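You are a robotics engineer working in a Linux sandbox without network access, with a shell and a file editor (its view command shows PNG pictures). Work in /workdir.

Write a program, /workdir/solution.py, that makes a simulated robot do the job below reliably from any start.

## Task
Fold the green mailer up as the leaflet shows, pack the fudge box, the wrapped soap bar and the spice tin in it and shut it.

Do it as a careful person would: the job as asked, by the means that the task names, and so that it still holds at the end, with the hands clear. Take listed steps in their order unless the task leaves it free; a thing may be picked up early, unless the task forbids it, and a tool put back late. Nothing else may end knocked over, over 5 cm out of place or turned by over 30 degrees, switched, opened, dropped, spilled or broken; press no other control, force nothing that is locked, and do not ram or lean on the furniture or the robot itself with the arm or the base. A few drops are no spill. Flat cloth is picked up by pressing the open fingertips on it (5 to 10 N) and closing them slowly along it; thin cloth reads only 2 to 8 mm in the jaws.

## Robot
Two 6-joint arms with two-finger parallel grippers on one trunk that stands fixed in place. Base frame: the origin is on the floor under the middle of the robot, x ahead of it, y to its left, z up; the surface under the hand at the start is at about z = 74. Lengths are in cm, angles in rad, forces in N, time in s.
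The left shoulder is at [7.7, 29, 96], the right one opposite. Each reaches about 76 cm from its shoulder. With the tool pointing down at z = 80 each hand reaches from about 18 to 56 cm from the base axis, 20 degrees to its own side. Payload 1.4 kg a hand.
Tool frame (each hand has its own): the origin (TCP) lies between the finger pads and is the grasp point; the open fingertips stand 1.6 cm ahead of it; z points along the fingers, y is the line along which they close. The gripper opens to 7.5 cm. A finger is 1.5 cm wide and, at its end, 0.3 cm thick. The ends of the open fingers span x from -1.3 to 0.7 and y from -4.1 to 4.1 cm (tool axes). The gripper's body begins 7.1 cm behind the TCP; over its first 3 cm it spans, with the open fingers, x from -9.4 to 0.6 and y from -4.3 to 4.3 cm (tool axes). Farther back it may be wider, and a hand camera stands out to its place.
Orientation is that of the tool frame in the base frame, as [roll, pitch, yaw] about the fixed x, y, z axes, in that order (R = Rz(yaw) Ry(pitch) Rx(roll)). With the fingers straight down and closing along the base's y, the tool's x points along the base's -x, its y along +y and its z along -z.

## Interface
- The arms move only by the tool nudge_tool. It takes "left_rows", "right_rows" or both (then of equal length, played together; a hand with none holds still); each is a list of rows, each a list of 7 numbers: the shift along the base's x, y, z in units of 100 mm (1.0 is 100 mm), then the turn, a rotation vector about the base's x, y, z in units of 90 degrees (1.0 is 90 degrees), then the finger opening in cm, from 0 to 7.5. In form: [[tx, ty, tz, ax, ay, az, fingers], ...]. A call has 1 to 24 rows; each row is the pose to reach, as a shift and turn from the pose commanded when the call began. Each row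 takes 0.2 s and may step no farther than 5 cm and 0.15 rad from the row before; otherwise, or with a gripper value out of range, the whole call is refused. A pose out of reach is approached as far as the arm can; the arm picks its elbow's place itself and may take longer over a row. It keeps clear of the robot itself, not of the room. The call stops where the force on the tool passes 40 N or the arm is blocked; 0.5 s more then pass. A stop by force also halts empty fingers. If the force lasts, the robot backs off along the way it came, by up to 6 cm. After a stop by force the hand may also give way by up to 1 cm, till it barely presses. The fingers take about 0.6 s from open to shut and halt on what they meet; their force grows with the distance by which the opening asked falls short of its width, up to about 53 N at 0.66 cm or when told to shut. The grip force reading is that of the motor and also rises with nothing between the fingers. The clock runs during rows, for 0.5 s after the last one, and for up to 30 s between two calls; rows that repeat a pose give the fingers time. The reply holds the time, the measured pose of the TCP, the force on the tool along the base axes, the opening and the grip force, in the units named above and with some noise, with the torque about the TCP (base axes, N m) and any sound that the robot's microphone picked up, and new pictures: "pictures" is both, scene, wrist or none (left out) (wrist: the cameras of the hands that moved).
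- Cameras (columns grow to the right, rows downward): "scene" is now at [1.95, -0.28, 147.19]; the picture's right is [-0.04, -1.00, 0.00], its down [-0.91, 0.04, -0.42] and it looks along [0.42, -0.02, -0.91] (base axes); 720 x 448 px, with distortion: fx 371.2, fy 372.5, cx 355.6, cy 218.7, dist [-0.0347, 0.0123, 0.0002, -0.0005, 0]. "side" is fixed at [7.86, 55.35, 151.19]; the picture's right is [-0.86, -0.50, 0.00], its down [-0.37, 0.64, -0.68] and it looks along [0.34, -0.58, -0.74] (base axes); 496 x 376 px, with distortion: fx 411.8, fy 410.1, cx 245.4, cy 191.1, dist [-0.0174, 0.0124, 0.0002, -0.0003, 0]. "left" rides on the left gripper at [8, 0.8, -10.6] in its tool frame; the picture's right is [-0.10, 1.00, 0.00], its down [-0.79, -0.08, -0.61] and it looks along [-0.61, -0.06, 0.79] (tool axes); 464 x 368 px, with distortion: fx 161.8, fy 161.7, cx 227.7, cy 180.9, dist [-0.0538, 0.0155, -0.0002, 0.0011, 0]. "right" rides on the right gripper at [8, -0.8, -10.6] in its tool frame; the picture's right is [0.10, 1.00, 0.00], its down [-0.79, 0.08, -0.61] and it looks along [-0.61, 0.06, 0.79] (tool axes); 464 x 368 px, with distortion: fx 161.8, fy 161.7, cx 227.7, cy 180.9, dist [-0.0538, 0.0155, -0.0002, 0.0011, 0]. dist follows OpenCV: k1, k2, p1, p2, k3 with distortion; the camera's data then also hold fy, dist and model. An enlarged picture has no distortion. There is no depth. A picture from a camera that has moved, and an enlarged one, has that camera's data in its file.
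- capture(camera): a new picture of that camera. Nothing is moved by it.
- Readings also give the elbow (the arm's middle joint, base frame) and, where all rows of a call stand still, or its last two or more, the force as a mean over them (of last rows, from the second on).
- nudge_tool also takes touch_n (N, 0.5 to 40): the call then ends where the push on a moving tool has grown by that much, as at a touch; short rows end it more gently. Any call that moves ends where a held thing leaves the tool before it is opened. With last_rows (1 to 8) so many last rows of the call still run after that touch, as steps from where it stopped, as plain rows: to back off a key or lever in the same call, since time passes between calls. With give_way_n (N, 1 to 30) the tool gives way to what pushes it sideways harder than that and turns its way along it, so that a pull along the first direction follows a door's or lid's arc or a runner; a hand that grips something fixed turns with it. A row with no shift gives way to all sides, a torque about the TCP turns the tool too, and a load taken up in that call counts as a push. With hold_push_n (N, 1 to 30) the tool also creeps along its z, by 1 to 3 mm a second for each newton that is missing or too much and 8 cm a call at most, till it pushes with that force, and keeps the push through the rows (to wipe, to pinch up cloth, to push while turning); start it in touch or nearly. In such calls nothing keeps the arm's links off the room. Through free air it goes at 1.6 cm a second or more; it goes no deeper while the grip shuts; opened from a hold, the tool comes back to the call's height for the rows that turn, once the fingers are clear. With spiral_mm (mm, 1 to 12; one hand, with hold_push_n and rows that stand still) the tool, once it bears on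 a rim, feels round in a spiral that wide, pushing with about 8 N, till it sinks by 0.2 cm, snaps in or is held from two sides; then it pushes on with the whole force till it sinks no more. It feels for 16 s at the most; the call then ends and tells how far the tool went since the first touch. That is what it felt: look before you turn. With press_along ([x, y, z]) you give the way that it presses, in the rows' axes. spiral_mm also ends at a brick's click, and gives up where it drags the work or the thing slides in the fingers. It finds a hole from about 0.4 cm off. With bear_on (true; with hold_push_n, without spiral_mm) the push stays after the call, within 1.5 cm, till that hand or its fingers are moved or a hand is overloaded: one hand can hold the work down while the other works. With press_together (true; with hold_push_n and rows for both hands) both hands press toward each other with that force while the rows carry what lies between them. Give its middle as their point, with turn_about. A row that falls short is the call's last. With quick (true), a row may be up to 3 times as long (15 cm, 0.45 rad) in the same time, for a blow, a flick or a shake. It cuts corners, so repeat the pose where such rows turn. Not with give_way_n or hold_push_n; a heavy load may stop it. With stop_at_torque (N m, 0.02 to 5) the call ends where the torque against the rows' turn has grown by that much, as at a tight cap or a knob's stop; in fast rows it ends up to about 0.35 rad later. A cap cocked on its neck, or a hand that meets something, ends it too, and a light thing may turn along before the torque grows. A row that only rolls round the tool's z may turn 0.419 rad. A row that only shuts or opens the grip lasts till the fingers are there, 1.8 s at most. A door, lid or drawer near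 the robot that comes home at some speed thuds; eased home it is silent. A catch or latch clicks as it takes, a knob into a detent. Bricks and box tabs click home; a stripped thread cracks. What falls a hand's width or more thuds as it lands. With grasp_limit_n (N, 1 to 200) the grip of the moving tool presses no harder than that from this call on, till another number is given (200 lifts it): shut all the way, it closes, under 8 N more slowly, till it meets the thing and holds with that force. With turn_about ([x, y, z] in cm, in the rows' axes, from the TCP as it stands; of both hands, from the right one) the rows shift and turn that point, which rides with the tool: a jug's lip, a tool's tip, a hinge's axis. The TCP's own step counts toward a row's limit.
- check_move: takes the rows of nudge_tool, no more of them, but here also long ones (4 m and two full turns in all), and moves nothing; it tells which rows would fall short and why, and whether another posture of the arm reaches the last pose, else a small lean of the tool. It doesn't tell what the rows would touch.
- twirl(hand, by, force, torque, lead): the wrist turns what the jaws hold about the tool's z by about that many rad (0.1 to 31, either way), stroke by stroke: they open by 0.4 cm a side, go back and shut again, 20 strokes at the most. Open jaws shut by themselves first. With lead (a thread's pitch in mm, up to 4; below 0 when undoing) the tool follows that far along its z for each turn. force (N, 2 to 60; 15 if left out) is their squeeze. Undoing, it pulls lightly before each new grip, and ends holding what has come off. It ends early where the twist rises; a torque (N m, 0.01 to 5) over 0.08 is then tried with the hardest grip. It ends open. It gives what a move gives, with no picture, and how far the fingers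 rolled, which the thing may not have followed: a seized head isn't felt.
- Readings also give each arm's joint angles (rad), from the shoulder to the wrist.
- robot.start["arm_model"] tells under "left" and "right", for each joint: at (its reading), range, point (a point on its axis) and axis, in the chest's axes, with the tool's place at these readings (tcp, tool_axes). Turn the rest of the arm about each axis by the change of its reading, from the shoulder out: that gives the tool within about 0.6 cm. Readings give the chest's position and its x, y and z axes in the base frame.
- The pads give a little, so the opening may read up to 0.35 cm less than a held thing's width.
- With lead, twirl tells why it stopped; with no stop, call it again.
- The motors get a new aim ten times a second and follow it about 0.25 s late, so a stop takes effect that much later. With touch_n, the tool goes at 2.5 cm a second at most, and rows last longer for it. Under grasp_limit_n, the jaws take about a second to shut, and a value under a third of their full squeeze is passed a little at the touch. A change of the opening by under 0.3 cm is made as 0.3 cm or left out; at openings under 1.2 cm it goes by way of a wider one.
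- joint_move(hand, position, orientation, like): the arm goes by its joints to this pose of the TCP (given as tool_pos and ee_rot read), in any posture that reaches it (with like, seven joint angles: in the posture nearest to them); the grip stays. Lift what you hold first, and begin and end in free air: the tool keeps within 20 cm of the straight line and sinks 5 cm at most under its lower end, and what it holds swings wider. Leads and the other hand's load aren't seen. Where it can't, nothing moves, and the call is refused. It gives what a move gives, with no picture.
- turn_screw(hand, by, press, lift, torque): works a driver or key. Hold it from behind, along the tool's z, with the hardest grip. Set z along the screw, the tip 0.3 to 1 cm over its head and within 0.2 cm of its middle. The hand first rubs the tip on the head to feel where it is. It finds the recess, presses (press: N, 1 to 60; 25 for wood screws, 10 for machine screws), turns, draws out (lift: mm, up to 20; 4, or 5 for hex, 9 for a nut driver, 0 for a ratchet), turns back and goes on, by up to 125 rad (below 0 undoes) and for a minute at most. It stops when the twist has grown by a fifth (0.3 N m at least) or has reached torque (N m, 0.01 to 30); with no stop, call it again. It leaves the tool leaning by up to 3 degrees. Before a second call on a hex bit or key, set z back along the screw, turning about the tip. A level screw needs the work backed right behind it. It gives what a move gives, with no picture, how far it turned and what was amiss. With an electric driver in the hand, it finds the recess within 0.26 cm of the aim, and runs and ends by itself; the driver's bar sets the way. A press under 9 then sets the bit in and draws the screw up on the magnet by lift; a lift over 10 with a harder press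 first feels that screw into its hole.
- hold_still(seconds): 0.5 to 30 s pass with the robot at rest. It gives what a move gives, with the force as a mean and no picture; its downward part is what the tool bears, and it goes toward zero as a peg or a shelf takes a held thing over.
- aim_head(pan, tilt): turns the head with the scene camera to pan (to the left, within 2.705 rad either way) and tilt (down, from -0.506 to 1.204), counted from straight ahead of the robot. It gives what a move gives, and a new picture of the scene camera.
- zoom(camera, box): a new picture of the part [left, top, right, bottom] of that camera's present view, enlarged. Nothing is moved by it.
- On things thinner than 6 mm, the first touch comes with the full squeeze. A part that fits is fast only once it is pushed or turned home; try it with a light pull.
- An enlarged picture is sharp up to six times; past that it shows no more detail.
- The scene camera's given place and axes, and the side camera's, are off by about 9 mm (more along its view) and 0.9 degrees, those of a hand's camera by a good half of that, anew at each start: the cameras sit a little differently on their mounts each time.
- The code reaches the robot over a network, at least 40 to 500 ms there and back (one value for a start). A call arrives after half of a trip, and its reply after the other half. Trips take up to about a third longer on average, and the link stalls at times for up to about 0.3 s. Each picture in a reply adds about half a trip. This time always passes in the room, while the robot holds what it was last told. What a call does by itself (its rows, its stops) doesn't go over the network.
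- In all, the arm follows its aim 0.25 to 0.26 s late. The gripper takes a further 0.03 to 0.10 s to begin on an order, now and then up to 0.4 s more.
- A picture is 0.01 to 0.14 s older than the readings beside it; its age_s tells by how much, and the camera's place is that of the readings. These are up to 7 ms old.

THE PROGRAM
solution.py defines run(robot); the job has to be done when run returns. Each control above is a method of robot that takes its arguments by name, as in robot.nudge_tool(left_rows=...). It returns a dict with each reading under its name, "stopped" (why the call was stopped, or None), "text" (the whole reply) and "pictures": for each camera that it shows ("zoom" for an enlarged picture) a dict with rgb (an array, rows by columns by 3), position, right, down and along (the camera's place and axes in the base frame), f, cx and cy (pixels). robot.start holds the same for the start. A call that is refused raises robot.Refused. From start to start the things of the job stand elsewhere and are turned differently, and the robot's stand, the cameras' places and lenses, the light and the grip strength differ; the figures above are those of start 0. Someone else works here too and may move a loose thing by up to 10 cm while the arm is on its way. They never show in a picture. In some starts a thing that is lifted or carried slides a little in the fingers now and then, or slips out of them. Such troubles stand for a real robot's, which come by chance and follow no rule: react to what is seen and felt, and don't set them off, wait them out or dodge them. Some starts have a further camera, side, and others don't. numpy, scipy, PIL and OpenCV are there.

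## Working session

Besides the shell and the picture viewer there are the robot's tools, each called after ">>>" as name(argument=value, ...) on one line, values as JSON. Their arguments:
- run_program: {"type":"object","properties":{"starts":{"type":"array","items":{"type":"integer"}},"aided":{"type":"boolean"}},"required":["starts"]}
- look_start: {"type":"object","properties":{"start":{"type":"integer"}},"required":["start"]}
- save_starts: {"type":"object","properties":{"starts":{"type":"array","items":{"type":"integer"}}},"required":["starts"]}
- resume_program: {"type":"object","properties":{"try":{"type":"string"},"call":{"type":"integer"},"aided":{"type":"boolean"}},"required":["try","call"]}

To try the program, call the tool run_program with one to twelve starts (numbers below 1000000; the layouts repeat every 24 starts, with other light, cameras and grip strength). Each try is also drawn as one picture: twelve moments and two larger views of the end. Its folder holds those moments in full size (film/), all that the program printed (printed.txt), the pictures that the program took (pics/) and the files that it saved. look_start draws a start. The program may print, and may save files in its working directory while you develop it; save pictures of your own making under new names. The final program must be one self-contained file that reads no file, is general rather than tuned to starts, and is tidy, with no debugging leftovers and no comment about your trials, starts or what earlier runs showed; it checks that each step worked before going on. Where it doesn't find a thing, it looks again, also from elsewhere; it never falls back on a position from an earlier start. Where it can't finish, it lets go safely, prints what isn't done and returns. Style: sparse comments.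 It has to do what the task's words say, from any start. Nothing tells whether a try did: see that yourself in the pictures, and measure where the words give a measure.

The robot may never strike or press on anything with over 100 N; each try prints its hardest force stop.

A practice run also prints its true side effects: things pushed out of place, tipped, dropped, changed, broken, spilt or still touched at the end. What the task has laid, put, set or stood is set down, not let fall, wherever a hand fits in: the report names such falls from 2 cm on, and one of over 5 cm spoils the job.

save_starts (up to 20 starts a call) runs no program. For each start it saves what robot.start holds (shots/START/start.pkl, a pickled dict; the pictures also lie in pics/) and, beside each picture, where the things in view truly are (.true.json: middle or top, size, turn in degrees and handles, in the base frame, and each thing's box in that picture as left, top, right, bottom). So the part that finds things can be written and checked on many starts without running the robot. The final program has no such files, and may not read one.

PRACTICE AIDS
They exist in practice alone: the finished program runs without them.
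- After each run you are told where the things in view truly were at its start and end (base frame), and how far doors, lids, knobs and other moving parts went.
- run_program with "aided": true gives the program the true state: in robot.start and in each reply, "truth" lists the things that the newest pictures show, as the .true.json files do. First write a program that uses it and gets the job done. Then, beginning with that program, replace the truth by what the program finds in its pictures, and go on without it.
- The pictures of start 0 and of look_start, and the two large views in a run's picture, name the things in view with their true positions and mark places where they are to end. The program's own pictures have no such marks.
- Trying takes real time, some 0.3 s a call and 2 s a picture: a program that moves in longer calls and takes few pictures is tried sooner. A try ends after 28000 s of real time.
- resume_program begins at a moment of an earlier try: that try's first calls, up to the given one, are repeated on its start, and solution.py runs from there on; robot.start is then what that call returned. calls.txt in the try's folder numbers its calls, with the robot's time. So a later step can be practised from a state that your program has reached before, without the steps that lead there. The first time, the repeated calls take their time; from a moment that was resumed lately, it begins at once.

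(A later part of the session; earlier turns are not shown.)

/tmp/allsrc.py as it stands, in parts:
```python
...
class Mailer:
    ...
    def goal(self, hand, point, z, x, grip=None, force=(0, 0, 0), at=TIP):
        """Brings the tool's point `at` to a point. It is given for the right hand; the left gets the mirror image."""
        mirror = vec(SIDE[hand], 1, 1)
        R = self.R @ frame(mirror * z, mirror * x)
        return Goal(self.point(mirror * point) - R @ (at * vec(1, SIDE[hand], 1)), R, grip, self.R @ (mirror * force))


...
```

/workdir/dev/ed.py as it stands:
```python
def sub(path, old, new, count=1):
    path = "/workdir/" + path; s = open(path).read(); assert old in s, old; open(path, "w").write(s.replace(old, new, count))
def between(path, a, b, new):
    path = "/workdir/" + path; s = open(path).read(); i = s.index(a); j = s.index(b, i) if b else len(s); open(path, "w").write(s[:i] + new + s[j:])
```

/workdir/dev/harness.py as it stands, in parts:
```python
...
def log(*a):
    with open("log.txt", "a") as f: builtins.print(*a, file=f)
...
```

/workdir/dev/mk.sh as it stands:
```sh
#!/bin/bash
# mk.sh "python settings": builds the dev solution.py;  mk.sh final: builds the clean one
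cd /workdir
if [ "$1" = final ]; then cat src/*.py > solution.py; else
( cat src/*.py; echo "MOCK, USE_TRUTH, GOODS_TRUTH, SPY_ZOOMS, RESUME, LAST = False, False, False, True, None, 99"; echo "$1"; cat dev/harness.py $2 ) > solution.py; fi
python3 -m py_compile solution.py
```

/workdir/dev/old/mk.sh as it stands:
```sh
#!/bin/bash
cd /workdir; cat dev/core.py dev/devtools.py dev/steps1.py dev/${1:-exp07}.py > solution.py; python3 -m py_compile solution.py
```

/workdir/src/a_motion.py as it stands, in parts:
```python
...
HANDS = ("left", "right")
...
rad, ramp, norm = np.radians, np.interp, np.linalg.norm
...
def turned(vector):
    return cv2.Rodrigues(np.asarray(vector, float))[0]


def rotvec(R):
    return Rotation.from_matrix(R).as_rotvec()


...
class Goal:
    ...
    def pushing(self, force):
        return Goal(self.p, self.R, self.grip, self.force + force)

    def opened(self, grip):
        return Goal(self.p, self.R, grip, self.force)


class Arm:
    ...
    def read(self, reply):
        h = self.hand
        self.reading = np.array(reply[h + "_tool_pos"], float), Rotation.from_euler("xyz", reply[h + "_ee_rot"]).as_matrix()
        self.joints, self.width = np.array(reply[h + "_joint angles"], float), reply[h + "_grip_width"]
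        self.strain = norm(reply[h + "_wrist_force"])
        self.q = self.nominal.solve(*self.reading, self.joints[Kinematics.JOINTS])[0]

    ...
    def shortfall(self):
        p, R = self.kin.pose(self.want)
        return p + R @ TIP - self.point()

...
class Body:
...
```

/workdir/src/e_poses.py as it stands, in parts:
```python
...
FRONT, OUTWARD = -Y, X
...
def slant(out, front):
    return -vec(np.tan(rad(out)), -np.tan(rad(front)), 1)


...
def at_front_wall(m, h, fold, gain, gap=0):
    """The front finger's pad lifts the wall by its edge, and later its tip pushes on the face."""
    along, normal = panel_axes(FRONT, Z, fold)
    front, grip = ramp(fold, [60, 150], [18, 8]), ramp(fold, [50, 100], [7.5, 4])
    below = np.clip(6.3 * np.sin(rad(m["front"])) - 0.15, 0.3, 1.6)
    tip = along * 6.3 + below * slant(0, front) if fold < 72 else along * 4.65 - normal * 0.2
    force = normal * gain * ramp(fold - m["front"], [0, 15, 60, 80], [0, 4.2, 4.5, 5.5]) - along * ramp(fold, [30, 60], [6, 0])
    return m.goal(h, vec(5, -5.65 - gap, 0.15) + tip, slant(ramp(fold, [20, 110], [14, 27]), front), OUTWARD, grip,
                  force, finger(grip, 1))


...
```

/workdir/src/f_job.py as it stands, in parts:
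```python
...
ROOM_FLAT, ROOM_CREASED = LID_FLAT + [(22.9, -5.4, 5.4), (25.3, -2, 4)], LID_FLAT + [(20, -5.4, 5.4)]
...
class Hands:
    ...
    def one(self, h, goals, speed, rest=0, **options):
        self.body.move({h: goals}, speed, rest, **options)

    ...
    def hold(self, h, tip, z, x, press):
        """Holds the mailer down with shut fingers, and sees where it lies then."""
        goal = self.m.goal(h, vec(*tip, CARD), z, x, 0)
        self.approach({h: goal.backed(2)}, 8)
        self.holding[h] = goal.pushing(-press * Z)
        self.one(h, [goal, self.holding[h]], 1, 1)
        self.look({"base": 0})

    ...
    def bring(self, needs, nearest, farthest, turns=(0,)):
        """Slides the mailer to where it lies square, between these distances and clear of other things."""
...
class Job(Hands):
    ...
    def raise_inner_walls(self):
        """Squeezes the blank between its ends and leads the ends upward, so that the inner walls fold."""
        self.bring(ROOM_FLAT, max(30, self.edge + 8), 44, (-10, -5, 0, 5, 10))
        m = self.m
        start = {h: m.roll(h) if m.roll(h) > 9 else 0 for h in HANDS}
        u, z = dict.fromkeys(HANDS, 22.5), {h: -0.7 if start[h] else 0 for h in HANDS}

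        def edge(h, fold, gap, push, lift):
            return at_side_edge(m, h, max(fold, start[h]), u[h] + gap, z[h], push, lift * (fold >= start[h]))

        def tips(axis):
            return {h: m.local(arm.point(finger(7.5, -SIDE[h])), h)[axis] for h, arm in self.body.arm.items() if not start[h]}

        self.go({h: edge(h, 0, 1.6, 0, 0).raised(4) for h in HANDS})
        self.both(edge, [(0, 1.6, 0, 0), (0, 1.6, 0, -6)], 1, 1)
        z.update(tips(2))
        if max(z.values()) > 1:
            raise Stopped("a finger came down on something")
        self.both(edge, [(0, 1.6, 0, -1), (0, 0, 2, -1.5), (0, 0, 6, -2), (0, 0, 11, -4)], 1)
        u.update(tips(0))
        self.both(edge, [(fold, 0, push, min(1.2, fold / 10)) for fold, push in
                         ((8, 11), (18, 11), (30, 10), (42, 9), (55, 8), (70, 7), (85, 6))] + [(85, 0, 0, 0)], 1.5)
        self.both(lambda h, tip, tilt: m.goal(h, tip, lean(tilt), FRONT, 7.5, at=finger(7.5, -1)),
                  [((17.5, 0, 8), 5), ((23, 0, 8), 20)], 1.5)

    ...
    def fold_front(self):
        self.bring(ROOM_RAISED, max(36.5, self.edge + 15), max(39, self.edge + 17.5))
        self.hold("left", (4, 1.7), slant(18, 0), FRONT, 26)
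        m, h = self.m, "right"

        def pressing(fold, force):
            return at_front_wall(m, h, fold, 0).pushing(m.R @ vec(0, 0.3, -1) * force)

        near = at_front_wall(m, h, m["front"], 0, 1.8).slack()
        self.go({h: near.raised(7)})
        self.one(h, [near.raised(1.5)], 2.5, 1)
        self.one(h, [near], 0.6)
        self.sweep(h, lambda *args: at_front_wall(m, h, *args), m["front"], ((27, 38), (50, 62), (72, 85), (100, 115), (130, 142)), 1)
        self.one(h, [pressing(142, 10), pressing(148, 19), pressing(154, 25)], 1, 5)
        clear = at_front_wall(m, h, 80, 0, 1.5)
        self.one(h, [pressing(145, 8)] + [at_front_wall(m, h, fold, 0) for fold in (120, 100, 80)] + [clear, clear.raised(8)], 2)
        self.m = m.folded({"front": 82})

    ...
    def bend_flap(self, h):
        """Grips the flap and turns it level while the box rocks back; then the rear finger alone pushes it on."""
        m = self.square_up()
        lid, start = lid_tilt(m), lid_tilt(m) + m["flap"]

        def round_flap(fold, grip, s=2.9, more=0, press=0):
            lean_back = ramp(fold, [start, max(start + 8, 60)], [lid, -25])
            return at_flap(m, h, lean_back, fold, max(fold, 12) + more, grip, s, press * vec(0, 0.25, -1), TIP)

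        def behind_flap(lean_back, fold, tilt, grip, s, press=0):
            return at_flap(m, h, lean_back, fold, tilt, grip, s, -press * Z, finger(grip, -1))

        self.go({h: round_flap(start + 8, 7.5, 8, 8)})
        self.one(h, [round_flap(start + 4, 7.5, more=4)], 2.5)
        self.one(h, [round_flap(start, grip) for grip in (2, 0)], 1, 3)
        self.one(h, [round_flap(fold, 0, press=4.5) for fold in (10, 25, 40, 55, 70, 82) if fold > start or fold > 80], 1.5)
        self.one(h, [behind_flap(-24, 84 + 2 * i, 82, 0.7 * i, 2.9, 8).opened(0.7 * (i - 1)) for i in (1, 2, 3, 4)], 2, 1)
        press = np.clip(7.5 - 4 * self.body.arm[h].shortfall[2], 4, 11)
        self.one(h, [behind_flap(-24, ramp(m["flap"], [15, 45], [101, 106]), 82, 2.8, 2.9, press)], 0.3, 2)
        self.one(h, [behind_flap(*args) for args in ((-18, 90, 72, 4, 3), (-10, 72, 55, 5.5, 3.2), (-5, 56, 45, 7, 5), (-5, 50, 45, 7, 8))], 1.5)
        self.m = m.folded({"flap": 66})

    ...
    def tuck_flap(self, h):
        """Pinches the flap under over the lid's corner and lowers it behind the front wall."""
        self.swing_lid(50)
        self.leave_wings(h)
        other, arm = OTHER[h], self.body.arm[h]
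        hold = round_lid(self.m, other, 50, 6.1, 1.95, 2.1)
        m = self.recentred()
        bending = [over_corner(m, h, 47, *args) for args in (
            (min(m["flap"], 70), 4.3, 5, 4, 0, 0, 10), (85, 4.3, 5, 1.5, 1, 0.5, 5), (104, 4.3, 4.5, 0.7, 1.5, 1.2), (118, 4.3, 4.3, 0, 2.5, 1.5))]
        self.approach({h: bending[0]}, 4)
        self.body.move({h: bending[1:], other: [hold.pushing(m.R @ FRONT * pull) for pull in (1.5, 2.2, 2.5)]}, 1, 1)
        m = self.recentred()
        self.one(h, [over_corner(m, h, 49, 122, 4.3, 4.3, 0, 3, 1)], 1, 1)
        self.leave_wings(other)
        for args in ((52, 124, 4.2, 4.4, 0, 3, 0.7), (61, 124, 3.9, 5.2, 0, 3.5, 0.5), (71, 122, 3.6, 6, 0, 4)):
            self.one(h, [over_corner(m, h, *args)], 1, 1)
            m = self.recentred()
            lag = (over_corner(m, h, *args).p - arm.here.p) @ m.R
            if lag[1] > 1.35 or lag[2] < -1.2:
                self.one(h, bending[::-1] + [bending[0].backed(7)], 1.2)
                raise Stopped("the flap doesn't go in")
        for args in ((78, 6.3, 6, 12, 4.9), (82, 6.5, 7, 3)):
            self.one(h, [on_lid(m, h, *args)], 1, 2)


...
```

```bash
cd /workdir; grep -rhoE "[a-z]+ hand out of reach[^|]{0,200}" runs/1*/ --include=*.txt | sort | uniq -c | sort -rn | head -20
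```

```text
      4 right hand out of reach, approached as far as the arm can: row 1 (row 1: the arm would meet the robot's body; short by 0.9 cm and 0.017 rad)
      1 right hand out of reach, approached as far as the arm can: row 1 (row 1: the arm would meet the robot's body; short by 1.2 cm and 0.017 rad)
      1 right hand out of reach, approached as far as the arm can: row 1 (row 1: the arm would meet the robot's body; short by 1.1 cm and 0.017 rad)
      1 right hand out of reach, approached as far as the arm can: row 1 (row 1: the arm can't take that pose from this posture; short by 0.0 cm and 0.105 rad)
```

```bash
cd /workdir; grep -rhoE "hand out of reach.{0,260}" runs/ --include=*.txt | sed -E 's/[0-9]+\.[0-9]+/F/g' | sort | uniq -c | sort -rn | head -12; grep -B6 -A3 "stopped in row" runs/108_start312/log.txt | cut -c1-220 | head -70
```

```text
     19 hand out of reach, approached as far as the arm can: row 1 (row 1: joint 4 at its end (1 is at the shoulder); short by F cm and F rad)
     15 hand out of reach, approached as far as the arm can: row 1 (row 1: the arm would meet the robot's body; short by F cm and F rad)
      8 hand out of reach, approached as far as the arm can: row 1 (row 1: the arm would meet the other arm; short by F cm and F rad)
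      4 hand out of reach, approached as far as the arm can: row 2 (row 2: the arm would meet the robot's body; short by F cm and F rad)
      2 hand out of reach, approached as far as the arm can: row 21 (row 21: the arm would meet the robot's body; short by F cm and F rad)
      1 hand out of reach, approached as far as the arm can: row 7 (row 7: the arm would meet the robot's body; short by F cm and F rad)
      1 hand out of reach, approached as far as the arm can: row 6 (row 6: the arm would meet the robot's body; short by F cm and F rad)
      1 hand out of reach, approached as far as the arm can: row 6 (row 6: joint 4 at its end (1 is at the shoulder); short by F cm and F rad)
      1 hand out of reach, approached as far as the arm can: row 5 (row 5: the arm would meet the robot's body; short by F cm and F rad)
      1 hand out of reach, approached as far as the arm can: row 4 (row 4: the arm would meet the robot's body; short by F cm and F rad)
      1 hand out of reach, approached as far as the arm can: row 4 (row 4: joint 4 at its end (1 is at the shoulder); short by F cm and F rad)
      1 hand out of reach, approached as far as the arm can: row 3 (row 3: the arm would meet the robot's body; short by F cm and F rad)
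== 2 start_creases () call 86 t 123
 [87] l[21.9 -0.5  6.2] d[-0.3  0.5  0.3] g7.5 r[21.7 -0.   6. ] d[-0.1  0.   0.4] g7.5 | 
 [88] l[17.9 -0.4  2.1] d[-0.5  0.4 -0.3] g7.5 r[17.8 -0.6  2.2] d[-0.4  0.6 -0.3] g7.5 | 
 [89] l[17.4  0.3  1.7] d[ 0.1 -0.3  0.1] g0.2 r[17.3 -0.1  1.5] d[0.2 0.1 0.3] g0.2 | LT=6 LI=51 RT=5 RI=52
 [91] l[18.5  0.4  1.9] d[ 0.3 -0.6 -0.4] g0.2 r[16.1 -6.7  1.7] d[ 0.1 -0.6 -0.2] g0.2 | box(30.4,-0.1,0) base=6 front=10 back=3 LO=-4 LI=42 RO=-3 RT=2 RI=43
 [92] l[18.8 -0.   1.8] d[ 0.  -0.1 -0.3] g3.0 r[16.1 -7.   1.7] d[ 0.  -0.3 -0.2] g3.0 | box(30.1,-0.1,1) base=0 back=-1 LT=2 LI=37
  >>[93] stopped in row 3 (left hand): the force on the tool passed its limit at 40 N (the readings are from after the stop); the commanded pose is now the measured one
 [93] l[18.9 -0.3  1.6] d[-0.  0.  0.] g3.0 r[16.3 -6.5  1.6] d[0. 0. 0.] g3.0 | 
PRINT start_creases was stopped: stopped in row 3 (left hand): the force on the tool passed its limit at 40 N (the readings are from after the stop); the commanded pose is now the measured one
 [94] l[18.5 -0.3  2.2] d[ 0.4 -0.  -0.6] g5.0 | 
 [95] l[24.5  2.1  6.6] d[-0.1  0.1  0.1] g5.0 | 
 [96] l[18.9 -0.6 10.2] d[0.  0.3 0.4] g5.0 | 
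--
== 2 start_creases () call 103 t 157
 [104] l[22.  -0.4  6.2] d[-0.3  0.4  0.2] g7.5 r[21.8 -0.5  6.3] d[-0.1  0.5  0.1] g7.5 | 
 [105] l[17.8 -0.3  2.2] d[-0.3  0.3 -0.3] g7.5 r[17.6 -0.3  2.1] d[-0.1  0.3 -0.3] g7.5 | 
 [106] l[17.6 -0.1  1.7] d[-0.1  0.1  0.2] g0.2 r[17.4 -0.1  1.7] d[0.  0.1 0.1] g0.2 | LO=-1 LI=54 RI=56
 [108] l[17.9  1.   1.8] d[ 0.  -0.9 -0.3] g0.2 r[17.7  0.5  1.7] d[ 0.  -0.9 -0.2] g0.2 | box(30.9,0.1,-1) base=5 LO=-4 LI=43 RI=45
 [109] l[18.1  0.4  1.7] d[-0.1 -0.3 -0.2] g3.0 r[17.8 -0.2  1.7] d[-0.1 -0.2 -0.2] g3.0 | box(30.4,0.1,-2) base=0 LI=37 RI=42
  >>[110] stopped in row 3 (right hand): the force on the tool passed its limit at 40 N (the readings are from after the stop); the commanded pose is now the measured one
 [110] l[18.1  1.2  1.7] d[-0.  0.  0.] g3.0 r[17.8 -0.4  1.5] d[0. 0. 0.] g3.0 | 
PRINT start_creases was stopped: stopped in row 3 (right hand): the force on the tool passed its limit at 40 N (the readings are from after the stop); the commanded pose is now the measured one
 [111] l[17.9  0.8  2.1] d[ 0.2  0.3 -0.5] g5.0 | 
 [112] l[24.1  1.7  6.7] d[-0.1  0.8  0.2] g5.0 | 
 [113] l[18.1  0.2 10.4] d[0.  1.  0.3] g5.0 | 
--
== 2 start_creases () call 120 t 194
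 [121] l[21.9 -0.6  6. ] d[-0.2  0.6  0.4] g7.5 r[21.7 -0.8  6.2] d[-0.1  0.8  0.2] g7.5 | 
 [122] l[17.7 -0.3  2.1] d[-0.2  0.3 -0.3] g7.5 r[17.7 -0.4  2.1] d[-0.2  0.4 -0.2] g7.5 | 
 [123] l[17.4 -0.1  1.6] d[0.1 0.1 0.2] g0.2 r[17.6 -0.2  1.7] d[-0.1  0.2  0.1] g0.2 | LO=-1 LI=54 RI=56
 [125] l[17.7 -0.1  1.8] d[ 0.  -0.8 -0.3] g0.2 r[17.9  0.9  1.8] d[ 0.1 -0.8 -0.3] g0.2 | box(30.9,0.1,-0) base=5 back=2 LO=-4 LI=43 RI=45
 [126] l[17.8 -0.5  1.8] d[-0.1 -0.4 -0.3] g3.0 r[18.   0.3  1.7] d[-0.  -0.2 -0.2] g3.0 | box(30.6,0.1,-1) base=0 back=-1 LI=37 RI=42
  >>[127] stopped in row 3 (left hand): the force on the tool passed its limit at 40 N (the readings are from after the stop); the commanded pose is now the measured one
 [127] l[17.7 -1.   1.5] d[-0.  0.  0.] g3.0 r[18.1  1.2  1.5] d[0. 0. 0.] g3.0 | 
PRINT start_creases was stopped: stopped in row 3 (left hand): the force on the tool passed its limit at 40 N (the readings are from after the stop); the commanded pose is now the measured one
 [128] l[17.3 -1.   2.2] d[ 0.4 -0.1 -0.7] g5.0 | 
 [129] l[23.8  0.2  6.6] d[-0.1  0.   0.1] g5.0 | 
 [130] l[17.8 -1.1 10.3] d[-0.   0.1  0.2] g5.0 | 
--
 [332] l[9.4 4.1 2.9] d[ 0.3 -0.1 -0.3] g0.2 | box(39.0,0.4,-3) LBE=91 RT=9 RFE=92
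 [333] l[9.3 2.4 1.2] d[0.4 0.5 0.2] g0.2 | back=90 lid=-3
LOOK[334] (38.9,0.3,-3) s0.84 front=91 back=89 LO=36 LT=16 LI=18 LFE=93 LBE=84 LW=18 RO=86 RT=16 RI=88 RFE=93 RBE=83 ERR front:91/87
 [335] r[7.8 2.4 3.4] d[0.2 0.7 0.7] g4.5 | RI=123
 [336] r[8.1 1.9 2. ] d[0.1 1.2 1.1] g3.8 | RO=90 RI=137
 [337] r[8.6 2.  1.7] d[0.2 1.1 0.7] g2.5 | LW=7 RT=26 RI=134 RBE=90
  >>[338] stopped in row 2 (right hand): the held thing left the tool; the commanded pose is now the measured one
 [339] r[9.3 2.4 1.8] d[0.2 0.7 0.6] g1.3 | RT=50 RI=124
 [340] l[9.4 2.5 1.6] d[ 0.3  0.5 -0.1] g3.0 | LBE=83 LW=12
 [341] l[ 9.4 -2.2  7.3] d[0.3 0.1 0.4] g3.0 | 
--
 [346] r[8.8 4.  3.5] d[ 0.9 -0.5 -0.7] g1.5 | box(40.7,0.9,-2) RT=54
 [347] r[9.2 3.7 3.1] d[ 0.5 -0.3 -0.3] g1.5 | box(40.5,0.6,-3) RT=58 RI=121
 [348] r[9.5 3.5 3. ] d[ 0.2 -0.1 -0.1] g1.5 | 
 [349] r[9.2 3.9 2.8] d[ 0.5 -0.4 -0.6] g1.5 | RT=63 RI=117
 [350] r[9.  3.8 2.6] d[ 0.7 -0.3 -0.3] g1.6 | box(40.4,0.8,-1) RT=73 RI=107
  >>[351] heard: click, click
  >>[351] stopped in row 5 (right hand): the held thing left the tool; the commanded pose is now the measured one
 [352] r[8.9 3.8 2. ] d[ 0.8 -0.4  0.3] g1.5 | base=-2 RT=85 RI=96
 [353] r[8.6 3.8 1.8] d[ 1.  -0.3  0.4] g1.5 | RT=90 RI=91
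 [354] r[9.1 3.2 2.5] d[0.3 0.2 0.3] g1.5 | box(38.9,0.6,2)
--
 [386] l[7.6 3.2 6.3] d[ 0.9 -0.1 -0.7] g4.6 | box(38.5,-1.2,-2) LO=90 LT=14 LI=79 LBE=90
 [387] r[10.1  3.1  2. ] d[-0.5 -0.3  0. ] g0.8 | LI=84
 [388] r[9.8 2.7 2.1] d[-0.2  0.2 -0.1] g0.8 | box(38.1,-1.0,-2) LO=87 LI=88
LOOK[389] (37.9,-1.0,-2) s0.93 right front=88 back=88 LO=87 LT=15 LI=84 LFE=91 LBE=84
 [390] l[7.9 2.1 3.4] d[0.2 1.  0.8] g4.6 | LT=11 LI=124
 [391] l[8.2 1.8 1.9] d[-0.   1.3  1.2] g3.8 | LI=136
  >>[392] stopped in row 2 (left hand): the held thing left the tool; the commanded pose is now the measured one
 [393] l[9.  2.  1.8] d[-0.1  1.1  0.6] g2.4 | LO=90 LT=31 LI=132
 [394] l[9.4 2.2 2. ] d[0.  0.9 0.4] g1.5 | LT=46 LI=126
```

```bash
cd /workdir; cat > /tmp/e.py <<'EOF'
exec(open('/workdir/dev/ed.py').read())
F='src/f_job.py'
# 1 flap
sub(F, """        self.one(h, [behind_flap(-24, 84 + 2 * i, 82, 0.7 * i, 2.9, 8).opened(0.7 * (i - 1)) for i in (1, 2, 3, 4)], 2, 1)
        press = np.clip(7.5 - 4 * self.body.arm[h].shortfall[2], 4, 11)
        self.one(h, [behind_flap(-24, ramp(m["flap"], [15, 45], [101, 106]), 82, 2.8, 2.9, press)], 0.3, 2)
""", """        self.one(h, [behind_flap(-24, 84 + 2 * i, 82, 0.7 * i, 2.9, 6.8).opened(0.7 * (i - 1)) for i in (1, 2, 3, 4)], 2, 1)
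        sunk = self.body.arm[h].shortfall[2]
        if sunk < 0.3:
            self.one(h, [behind_flap(-24, ramp(m["flap"], [15, 45], [101, 106]), 82, 2.8, 2.9, min(11, 6.8 - 1.5 * sunk))], 0.3, 2)
""")
# 2 tuck
sub(F, "            if lag[1] > 1.35 or lag[2] < -1.2:", "            if args[0] > 60 and (lag[1] > 1.35 or lag[2] < -1.2):")
# 3 hold
sub(F, """        self.holding[h] = goal.pushing(-press * Z)
        self.one(h, [goal, self.holding[h]], 1, 1)
""", """        self.holding[h] = goal.pushing(-0.6 * press * Z)
        self.one(h, [goal, self.holding[h]], 1, 1)
        self.holding[h] = self.holding[h].pushing(-np.clip(32 - self.body.arm[h].strain, 0, 0.4 * press) * Z)
        self.one(h, [self.holding[h]], 1, 1)
""")
sub(F, 'self.hold("left", (4, 1.7), slant(18, 0), FRONT, 26)', 'self.hold("left", (4, 1.4), slant(18, 0), FRONT, 24)')
# 4 front wall
sub('src/e_poses.py', """    force = normal * gain * ramp(fold - m["front"], [0, 15, 60, 80], [0, 4.2, 4.5, 5.5]) - along * ramp(fold, [30, 60], [6, 0])
""", """    low = ramp(m["front"], [6, 10], [3, 0])
    lift = gain * ramp(fold - m["front"], [0, 15, 60, 80], [0, 4.2, 4.5, 5.5]) - ramp(fold - m["front"], [0, 8], [low, 0])
    force = normal * lift - along * ramp(fold, [30, 60], [6 + low, 0])
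""")
# 5
sub(F, "self.bring(ROOM_FLAT, max(30, self.edge + 8), 44, (-10, -5, 0, 5, 10))", "self.bring(ROOM_FLAT, max(30, self.edge + 8), 41, (-10, -5, 0, 5, 10))")
EOF
python3 /tmp/e.py; sed -n '/^== 4 /,/^== 5 /p' runs/108_start317/log.txt | cut -c1-200 | head -60; sed -n '/^== 4 /,/^== 5 /p' runs/108_start320/log.txt | cut -c1-200 | head -40
```

```text
== 4 fold_front () call 113 t 232
 [114] l[ 9.4 -2.8  8.9] d[-0.1  0.5  0.1] g0.0 r[ 9.3 -2.8  8.8] d[-0.   0.5  0.2] g0.0 | 
 [115] l[ 8.4 -1.8  2. ] d[-0.2  0.6  0.2] g0.0 r[ 8.2 -1.5  2.2] d[-0.1  0.4  0.1] g0.0 | 
 [116] l[ 8.1 -1.3  0.2] d[-0.3  0.5  0.1] g0.0 r[ 8.  -1.3  0.3] d[-0.2  0.5 -0. ] g0.0 | 
 [117] l[ 7.9 -0.8  0.2] d[-1.5  2.3  0.1] g0.0 r[ 8.6 -0.5  0.3] d[0.6 1.8 0. ] g0.0 | box(34.4,0.5,7)
 [118] l[3.9 5.4 0.4] d[ 1.1 -1.5 -0.1] g0.0 r[10.7  3.5  0.3] d[-0.1 -0.2 -0. ] g0.0 | box(38.2,-1.0,7) back=41
 [119] l[3.5 6.4 0.3] d[ 0.1 -0.2  0. ] g0.0 r[11.7  5.9  0.4] d[ 0.2 -0.5 -0.1] g0.0 | box(39.5,-1.4,10)
 [120] l[2.9 7.4 0.2] d[-0.7  1.1  0.1] g0.0 r[13.1  7.7  0.4] d[ 0.3 -0.3 -0.1] g0.0 | box(40.6,-1.8,12)
 [121] l[2.8 7.5 0.2] d[-0.6  1.2  0.1] g0.0 r[13.1  7.8  0.3] d[ 0.2 -0.4 -0. ] g0.0 | 
 [122] l[2.1 9.  0.4] d[ 0.1 -0.3 -0.1] g0.0 r[13.3  7.8  0.4] d[-0.  -0.6 -0.1] g0.0 | box(40.9,-2.0,10)
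 [123] l[3.6 7.5 9. ] d[0.1 0.1 0.1] g0.0 r[14.6  6.1  9.2] d[ 0.1  0.  -0. ] g0.0 | 
LOOK[125] (41.1,-2.0,11) s0.92 front=4 back=44 LO=-5 LT=19 LI=20 RT=18 RI=18 RW=5 ERR back:44/40
 [126] l[ 9.3 -2.7  8.9] d[0.  0.4 0.1] g0.0 r[ 9.2 -2.7  8.9] d[0.1 0.3 0.2] g0.0 | 
 [127] l[ 8.  -1.6  2.3] d[ 0.1  0.5 -0.1] g0.0 r[ 8.3 -1.7  2. ] d[-0.1  0.6  0.3] g0.0 | 
 [128] l[ 7.8 -1.2  0.3] d[0.  0.4 0. ] g0.0 r[ 7.9 -0.9  0.4] d[-0.1  0.1 -0.1] g0.0 | 
 [129] l[ 7.8 -1.   0.2] d[-1.2  1.7  0.1] g0.0 r[ 8.2 -0.8  0.3] d[0.7 0.5 0. ] g0.0 | 
 [130] l[5.8 1.8 0.3] d[-0.4  0.3  0. ] g0.0 r[9.9 0.4 0.3] d[ 0.1 -0.1 -0. ] g0.0 | box(42.8,-3.3,7)
 [131] l[5.1 3.1 0.4] d[ 0.3 -0.5 -0.1] g0.0 r[10.   0.4  0.4] d[-0.1 -0.6 -0.1] g0.0 | 
 [132] l[6.9 1.6 8.9] d[0.  0.3 0.2] g0.0 r[11.3 -1.3  9.1] d[-0.  -0.1  0.1] g0.0 | 
LOOK[134] (43.2,-3.3,6) s0.93 front=5 back=44 LO=-5 LT=19 LI=20 RT=18 RI=18 RW=6 ERR back:44/40
 [135] l[7.  1.5 9.8] d[ 0.1  0.2 -0. ] g0.0 | flap=-1
 [136] l[4.7 1.6 2. ] d[-0.1  0.1  0.2] g0.0 | 
 [137] l[ 4.5  1.9 -0.3] d[-0.5 -0.2  0.6] g0.0 | 
LOOK[138] (43.0,-3.4,6) s0.92 front=5 back=43 lid=-5 LT=19 LI=21 RT=19 RI=20 RW=6 ERR back:43/40
 [139] r[  5.  -10.3   8.3] d[-0.   0.3  0.2] g7.5 | 
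 [140] r[  5.1 -10.4   2.7] d[-0.1  0.4  0.2] g7.5 | 
 [141] r[  5.1 -10.4   1.3] d[-0.1  0.4  0.2] g7.5 | 
  >>[142] stopped in row 2 (left hand): the force on the tool passed its limit at 40 N (the readings are from after the stop); the commanded pose is now the measured one
 [142] r[ 4.4 -8.   1.8] d[0. 0. 0.] g7.5 l[3.9 2.3 0.4] d[-0.  0.  0.] g0.0 | 
PRINT fold_front was stopped: stopped in row 2 (left hand): the force on the tool passed its limit at 40 N (the readings are from after the stop); the commanded pose is now the measured one
 [143] r[ 4.4 -8.   1.8] d[0. 0. 0.] g7.5 | 
 [144] r[  6.5 -10.7   9.4] d[-0.1  0.2 -0.2] g7.5 | 
 [145] l[3.4 2.4 0.7] d[ 0.5 -0.1 -0.3] g2.0 | 
 [146] l[6.9 1.2 6.9] d[-0.5  0.9  1.1] g2.0 | box(42.0,-2.2,7)
 [147] l[4.6 1.7 8.8] d[-0.7  0.6  0.6] g2.0 | 
LOOK[151] (42.2,-2.2,7) s0.92 front=5 back=44 lid=-4 LT=18 LI=20 RT=18 RI=18 RW=7 ERR back:44/40
== 4 fold_front () call 151 t 316
 [152] l[7.1 1.4 9.8] d[-0.   0.3  0. ] g0.0 | 
 [153] l[4.9 1.4 2.1] d[-0.2  0.3  0.1] g0.0 | 
 [154] l[ 4.4  1.8 -0.2] d[-0.4 -0.1  0.5] g0.0 | 
LOOK[155] (42.1,-2.2,7) s0.93 front=4 back=43 lid=-5 LT=19 LI=21 RT=18 RI=20 RW=7 ERR back:43/40
 [156] r[  5.  -10.3   8.3] d[0.  0.2 0.2] g7.5 | 
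 [157] r[  5.1 -10.5   2.7] d[-0.1  0.4  0.3] g7.5 | 
 [158] r[  5.  -10.4   1.3] d[-0.   0.4  0.2] g7.5 | 
 [159] r[ 4.5 -7.8  1.9] d[ 0.5 -0.5 -0.4] g7.5 l[ 4.6  1.5 -0.4] d[-0.6  0.3  0.7] g0.0 | front=4
 [160] r[ 3.9 -2.5  7.5] d[ 1.1 -4.4 -2.7] g7.5 l[ 4.6  1.5 -0.4] d[-0.6  0.3  0.7] g0.0 | 
 [161] r[ 4.2 -2.6  8.2] d[ 0.8 -2.7 -1.8] g6.7 l[ 4.5  1.7 -0.3] d[-0.5  0.2  0.6] g0.0 | 
 [162] r[ 4.6 -0.2  7.6] d[ 0.4 -3.6 -2.1] g5.0 l[ 4.6  1.6 -0.3] d[-0.6  0.2  0.6] g0.0 | 
 [163] r[5.  0.7 5.8] d[ 0.  -2.6 -1. ] g4.0 l[ 4.5  1.6 -0.4] d[-0.6  0.2  0.7] g0.0 | 
 [164] r[5.4 0.9 3.2] d[-0.4 -1.   0.2] g4.0 l[ 4.5  1.7 -0.3] d[-0.5  0.2  0.6] g0.0 | 
 [165] l[ 4.5  1.8 -0.3] d[-0.6  0.1  0.6] g0.0 | 
 [166] r[ 6.5 -1.   0.5] d[-1.5  1.4  2.2] g4.0 | 
 [167] r[ 5.2 -5.2 13.6] d[-0.2 -0.3 -0.1] g5.4 | 
 [169] l[7.1 1.7 9.6] d[-0.   0.1  0.2] g0.0 | 
LOOK[171] (42.2,-2.2,7) s0.93 front=5 back=44 lid=-4 LO=-4 LT=18 LI=20 RT=18 RI=19 RW=7 ERR back:44/40
== 4 fold_front () call 171 t 369
 [172] l[6.9 1.4 9.8] d[ 0.2  0.3 -0. ] g0.0 | 
 [173] l[4.8 1.6 2.1] d[-0.2  0.1  0.1] g0.0 | 
 [174] l[ 4.5  1.8 -0.2] d[-0.5 -0.1  0.5] g0.0 | 
LOOK[175] (42.0,-2.2,7) s0.93 front=5 back=43 lid=-4 LT=18 LI=21 RT=18 RI=20 RW=7 ERR back:43/40
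== 4 fold_front () call 125 t 242
 [126] l[ 9.4 -2.7  9. ] d[-0.1  0.4  0.1] g0.0 r[ 9.2 -2.8  8.8] d[0.1 0.5 0.3] g0.0 | 
 [127] l[ 8.4 -1.7  1.9] d[-0.2  0.6  0.4] g0.0 r[ 8.2 -1.8  1.9] d[-0.   0.7  0.3] g0.0 | 
 [128] l[ 8.2 -1.5  0.3] d[-0.4  0.7  0. ] g0.0 r[ 7.9 -1.2  0.3] d[-0.1  0.4  0. ] g0.0 | 
 [129] l[ 8.3 -0.8  0.2] d[-0.9  2.7  0.1] g0.0 r[ 8.2 -0.6  0.2] d[0.  2.2 0.1] g0.0 | box(35.5,0.5,6)
 [130] l[6.5 6.2 0.4] d[ 0.4 -1.6 -0.1] g0.0 r[8.8 4.4 0.3] d[-0.2 -0.5 -0. ] g0.0 | box(40.7,0.2,3) back=40
 [131] l[6.3 8.  0.4] d[ 0.3 -0.7 -0.1] g0.0 r[8.9 6.6 0.3] d[ 0.2 -0.3 -0. ] g0.0 | box(42.4,0.2,4)
 [132] l[6.3 8.  0.3] d[ 0.1  0.3 -0. ] g0.0 r[8.9 6.6 0.3] d[0.2 0.3 0. ] g0.0 | 
 [133] l[6.3 8.  0.3] d[ 0.1  0.4 -0. ] g0.0 r[8.9 6.7 0.3] d[ 0.2  0.1 -0. ] g0.0 | 
 [134] l[7.8 6.4 8.8] d[0.2 0.2 0.2] g0.0 r[10.4  5.2  8.9] d[-0.1 -0.2  0.1] g0.0 | 
LOOK[136] (42.5,0.3,4) s0.93 front=8 back=40 LT=19 LI=19 RT=19 RI=21
 [137] l[6.9 1.5 9.7] d[0.2 0.2 0.1] g0.0 | flap=-1
 [138] l[4.7 1.4 2.2] d[-0.1  0.3 -0. ] g0.0 | 
 [139] l[ 4.4  1.4 -0.3] d[-0.4  0.3  0.6] g0.0 | 
LOOK[140] (42.4,0.3,4) s0.92 front=8 back=40 LT=20 LI=20 RT=19 RI=22
 [141] r[  5.2 -10.1   8.2] d[-0.2  0.3  0.3] g7.5 | 
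 [142] r[  5.1 -10.    2.7] d[-0.1  0.1  0.2] g7.5 | 
 [143] r[  5.1 -10.    1.4] d[-0.1  0.1  0. ] g7.5 | 
  >>[144] stopped in row 2 (left hand): the force on the tool passed its limit at 40 N (the readings are from after the stop); the commanded pose is now the measured one
 [144] r[ 4.9 -8.1  1.6] d[0. 0. 0.] g7.5 l[4.  1.8 0.4] d[-0.  0.  0.] g0.0 | 
PRINT fold_front was stopped: stopped in row 2 (left hand): the force on the tool passed its limit at 40 N (the readings are from after the stop); the commanded pose is now the measured one
 [145] r[ 5.  -8.1  1.6] d[-0.1  0.1  0. ] g7.5 | 
 [146] r[  7.1 -10.6   9.1] d[-0.3  0.1 -0.1] g7.5 | 
 [147] l[3.4 1.9 0.7] d[ 0.6 -0.1 -0.3] g2.0 | 
 [148] l[6.8 0.9 7.2] d[-0.4  0.9  0.9] g2.0 | box(41.8,1.0,5)
LOOK[152] (41.9,1.0,5) s0.93 front=7 back=40 LT=19 LI=19 RT=19 RI=22
== 4 fold_front () call 152 t 297
 [153] l[ 9.5 -3.   8.7] d[-0.2  0.7  0.4] g0.0 r[ 9.2 -2.6  9. ] d[ 0.2  0.3 -0. ] g0.0 | 
 [154] l[ 8.1 -1.3  2.1] d[0.1 0.1 0.1] g0.0 r[ 8.1 -1.2  1.9] d[0.1 0.1 0.3] g0.0 | 
 [155] l[ 7.9 -1.   0.3] d[-0.1  0.2  0. ] g0.0 r[ 7.9 -0.8  0.3] d[-0.1 -0.   0. ] g0.0 | 
 [156] l[ 8.  -0.9  0.2] d[-1.   1.7  0.1] g0.0 r[ 8.2 -0.6  0.2] d[0.4 0.8 0.1] g0.0 | 
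 [157] l[7.4 0.3 0.3] d[-0.7  1.3 -0. ] g0.0 r[ 8.5 -0.3  0.3] d[0.3 0.6 0. ] g0.0 | box(42.2,0.7,4)
 [158] l[6.  2.5 0.5] d[ 0.6 -0.9 -0.2] g0.0 r[ 8.7 -0.2  0.3] d[0.2 0.5 0. ] g0.0 | box(42.5,0.6,3)
 [159] l[5.4 3.6 0.5] d[ 1.3 -2.  -0.2] g0.0 r[ 8.7 -0.2  0.3] d[0.2 0.5 0. ] g0.0 | 
 [160] l[7.  2.1 9.1] d[0.  0.1 0.1] g0.0 r[10.1 -1.7  8.8] d[ 0.  -0.1  0.2] g0.0 | 
LOOK[162] (42.6,0.6,3) s0.93 front=7 back=40 LT=19 LI=18 RT=18 RI=21
 [163] l[7.  1.7 9.7] d[0.1 0.  0.1] g0.0 | 
 [164] l[4.8 1.2 2. ] d[-0.2  0.5  0.2] g0.0 | 
 [165] l[ 4.6  1.2 -0.3] d[-0.6  0.5  0.6] g0.0 | 
LOOK[166] (42.5,0.6,3) s0.92 front=7 back=40 LT=19 LI=20 RT=19 RI=22
```

```bash
cd /workdir; cat > /tmp/o1.py <<'EOF'

_fingers = Body.fingers
class Probe(Exception): pass
def fingers(b, grips, rest=3, **k):
    _fingers(b, grips, rest, **k)
    if list(grips.values()) == [3, 3]:
        s = b.robot; raw = s.robot
        def show(r, tag):
            log(tag, f"t{r['t']:.1f}", r["stopped"], *[f"{h[0]} F{np.array(r[h+'_wrist_force'])} M{np.array(r[h+'_moment'])*100} p{np.array(r[h+'_tool_pos'])} q{np.degrees(np.array(r[h+'_joint angles']))}" for h in HANDS])
        calls = []
        class Rec:
            def nudge_tool(_, **a):
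                calls.append(a); raise Probe()
        b.robot = Rec(); b.robot.job = s.job
        def once(*a, **k):
            pass
        FING[0] = (calls, s, raw, show)
FING = [None]
Body.fingers = fingers
Body.play = lambda b, rows, **k: (_play if FING[0] else logged_play)(b, rows, **k)
_run = run
def run(robot):
    try: _run(robot)
    except Exception as e: log("exc", repr(e))
    calls, s, raw, show = FING[0]
    a = calls[0]; log({k: np.round(v, 3).tolist() for k, v in a.items()})
    prev = {h: (np.zeros(3), np.eye(3)) for h in HANDS}
    show(raw.hold_still(seconds=0.5), "start")
    for i in range(len(a["left_rows"])):
        args = {}
        for h in HANDS:
            row = np.array(a[h + "_rows"][i]); p, R = row[:3], turned(row[3:6] * np.pi / 2)
            args[h + "_rows"] = [[*map(float, p - prev[h][0]), *map(float, rotvec(R @ prev[h][1].T) / (np.pi / 2)), 3.0]]
            prev[h] = (p, R)
        show(raw.nudge_tool(**args), f"row{i}")
    show(raw.nudge_tool(left_rows=[[0, 0.1 * i, 0.2 * i, 0, 0, 0, 5] for i in range(1, 7)], right_rows=[[0, -0.1 * i, 0.2 * i, 0, 0, 0, 5] for i in range(1, 7)]), "up")
    r = raw.nudge_tool(left_rows=[[-0.1 * i, 0, 0, 0, 0, 0, 5] for i in range(1, 20)], right_rows=[[0.05 * i, 0, 0, 0, 0, 0, 5] for i in range(1, 20)]); show(r, "body"); log(r["text"][:600])
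    r = raw.nudge_tool(left_rows=[[0.1 * i, 0, 0, 0, 0, 0, 5] for i in range(1, 6)]); show(r, "away")
EOF
dev/mk.sh "RESUME=('108_start312', 2); LAST=2" /tmp/o1.py
```

```text
(no output)
```

>>> resume_program(try="108_start312", call=86, aided=true)

```text
start 312: the program ran to its end; ended at 150 s after 17 calls; force stops 0; side effects: none; picture: runs/111_start312/film.png
truly, at the start (base frame, cm): green mailer middle [34.6, 8.0, 74.1], turned -55.0 degrees; fudge box middle [31.2, -31.0, 75.0], turned -99.0 degrees; green mailer inside top [34.9, 8.2, 74.3], turned -55.0 degrees; wrapped soap bar middle [42.9, -33.5, 75.0], turned -107.0 degrees; spice tin middle [35.6, 29.9, 75.0], turned -105.0 degrees; green mailer right front ear middle [34.5, -6.8, 74.1], turned to -0.0 degrees (shut 90.0, open 0.0); green mailer left outer wall middle [27.2, 18.5, 74.1], turned to -0.0 degrees (shut 90.0, open 0.0); green mailer front wall middle [27.5, 3.0, 74.1], turned to 0.0 degrees (shut 90.0, open 0.0); green mailer back wall middle [41.7, 13.0, 74.1], turned to -0.0 degrees (shut 90.0, open 0.0); green mailer left front ear middle [20.7, 12.8, 74.1], turned to -0.0 degrees (shut 90.0, open 0.0); green mailer left back ear middle [34.7, 22.7, 74.1], turned to 0.0 degrees (shut 90.0, open 0.0); green mailer left wall top middle [25.2, 21.3, 74.1], turned to 0.0 degrees (shut 90.0, open 0.0); green mailer right wall top middle [44.0, -5.3, 74.1], turned to 0.0 degrees (shut 90.0, open 0.0); green mailer right outer wall middle [42.1, -2.6, 74.1], turned to -0.0 degrees (shut 90.0, open 0.0); green mailer left inner wall middle [23.3, 24.0, 74.1], turned to 0.0 degrees (shut 90.0, open 0.0); green mailer right inner wall middle [45.9, -8.0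, 74.1], turned to 0.0 degrees (shut 90.0, open 0.0)
truly, at the end (base frame, cm): green mailer middle [30.6, -0.5, 74.7], turned -89.0 degrees; fudge box middle [31.2, -31.0, 75.0], turned -99.0 degrees; green mailer inside top [31.0, -0.5, 74.8], turned -89.0 degrees; wrapped soap bar middle [42.9, -33.5, 75.0], turned -107.0 degrees; spice tin middle [35.6, 29.9, 75.0], turned -105.0 degrees; green mailer right inner wall middle [30.9, -19.4, 76.1], turned to 41.4 degrees (shut 90.0, open 0.0); green mailer left inner wall middle [30.5, 18.6, 75.9], turned to 36.6 degrees (shut 90.0, open 0.0); green mailer right wall top middle [30.8, -16.7, 74.2], turned to 2.1 degrees (shut 90.0, open 0.0); green mailer left wall top middle [30.5, 15.8, 74.2], turned to 2.3 degrees (shut 90.0, open 0.0); green mailer right outer wall middle [30.8, -13.4, 74.4], turned to -4.4 degrees (shut 90.0, open 0.0); green mailer left outer wall middle [30.5, 12.4, 74.4], turned to -4.0 degrees (shut 90.0, open 0.0); green mailer right back ear middle [39.3, -12.4, 74.6], turned to 0.1 degrees (shut 90.0, open 0.0); green mailer left front ear middle [22.0, 11.4, 75.3], turned to 0.1 degrees (shut 90.0, open 0.0); green mailer left back ear middle [39.1, 11.6, 74.5], turned to 0.2 degrees (shut 90.0, open 0.0); green mailer right front ear middle [22.3, -12.6, 75.3], turned to 0.0 degrees (shut 90.0, open 0.0); green mailer right lid wing middle [48.1, -11.2, 74.4], turned to 0.1 degrees (shut 90.0, open 0.0)
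truly, parts that move: green mailer right front ear turns from 90 (shut) to 0 (open) degrees: -0 at the start, -0 to -0 on the way, 0 at the end; green mailer left outer wall turns from 90 (shut) to 0 (open) degrees: -0 at the start, -4.6 to 0.7 on the way, -4 at the end; green mailer front wall turns from 90 (shut) to 0 (open) degrees: 0 at the start, 0 to 0.1 on the way, 0.1 at the end; green mailer back wall turns from 90 (shut) to 0 (open) degrees: -0 at the start, -0 to -0 on the way, 0 at the end; green mailer left front ear turns from 90 (shut) to 0 (open) degrees: -0 at the start, -0 to 0.1 on the way, 0.1 at the end; green mailer left back ear turns from 90 (shut) to 0 (open) degrees: 0 at the start, 0 to 0.2 on the way, 0.2 at the end; green mailer left wall top turns from 90 (shut) to 0 (open) degrees: 0 at the start, 0 to 6 on the way, 2.3 at the end; green mailer right wall top turns from 90 (shut) to 0 (open) degrees: 0 at the start, 0 to 5 on the way, 2.1 at the end
CRASH ge_tool(**args)
  File "solution.py", line 2130, in nudge_tool
    calls.append(a); raise Probe()
                     ^^^^^^^^^^^^^
<run_path>.Probe

steps 2 t 139
```

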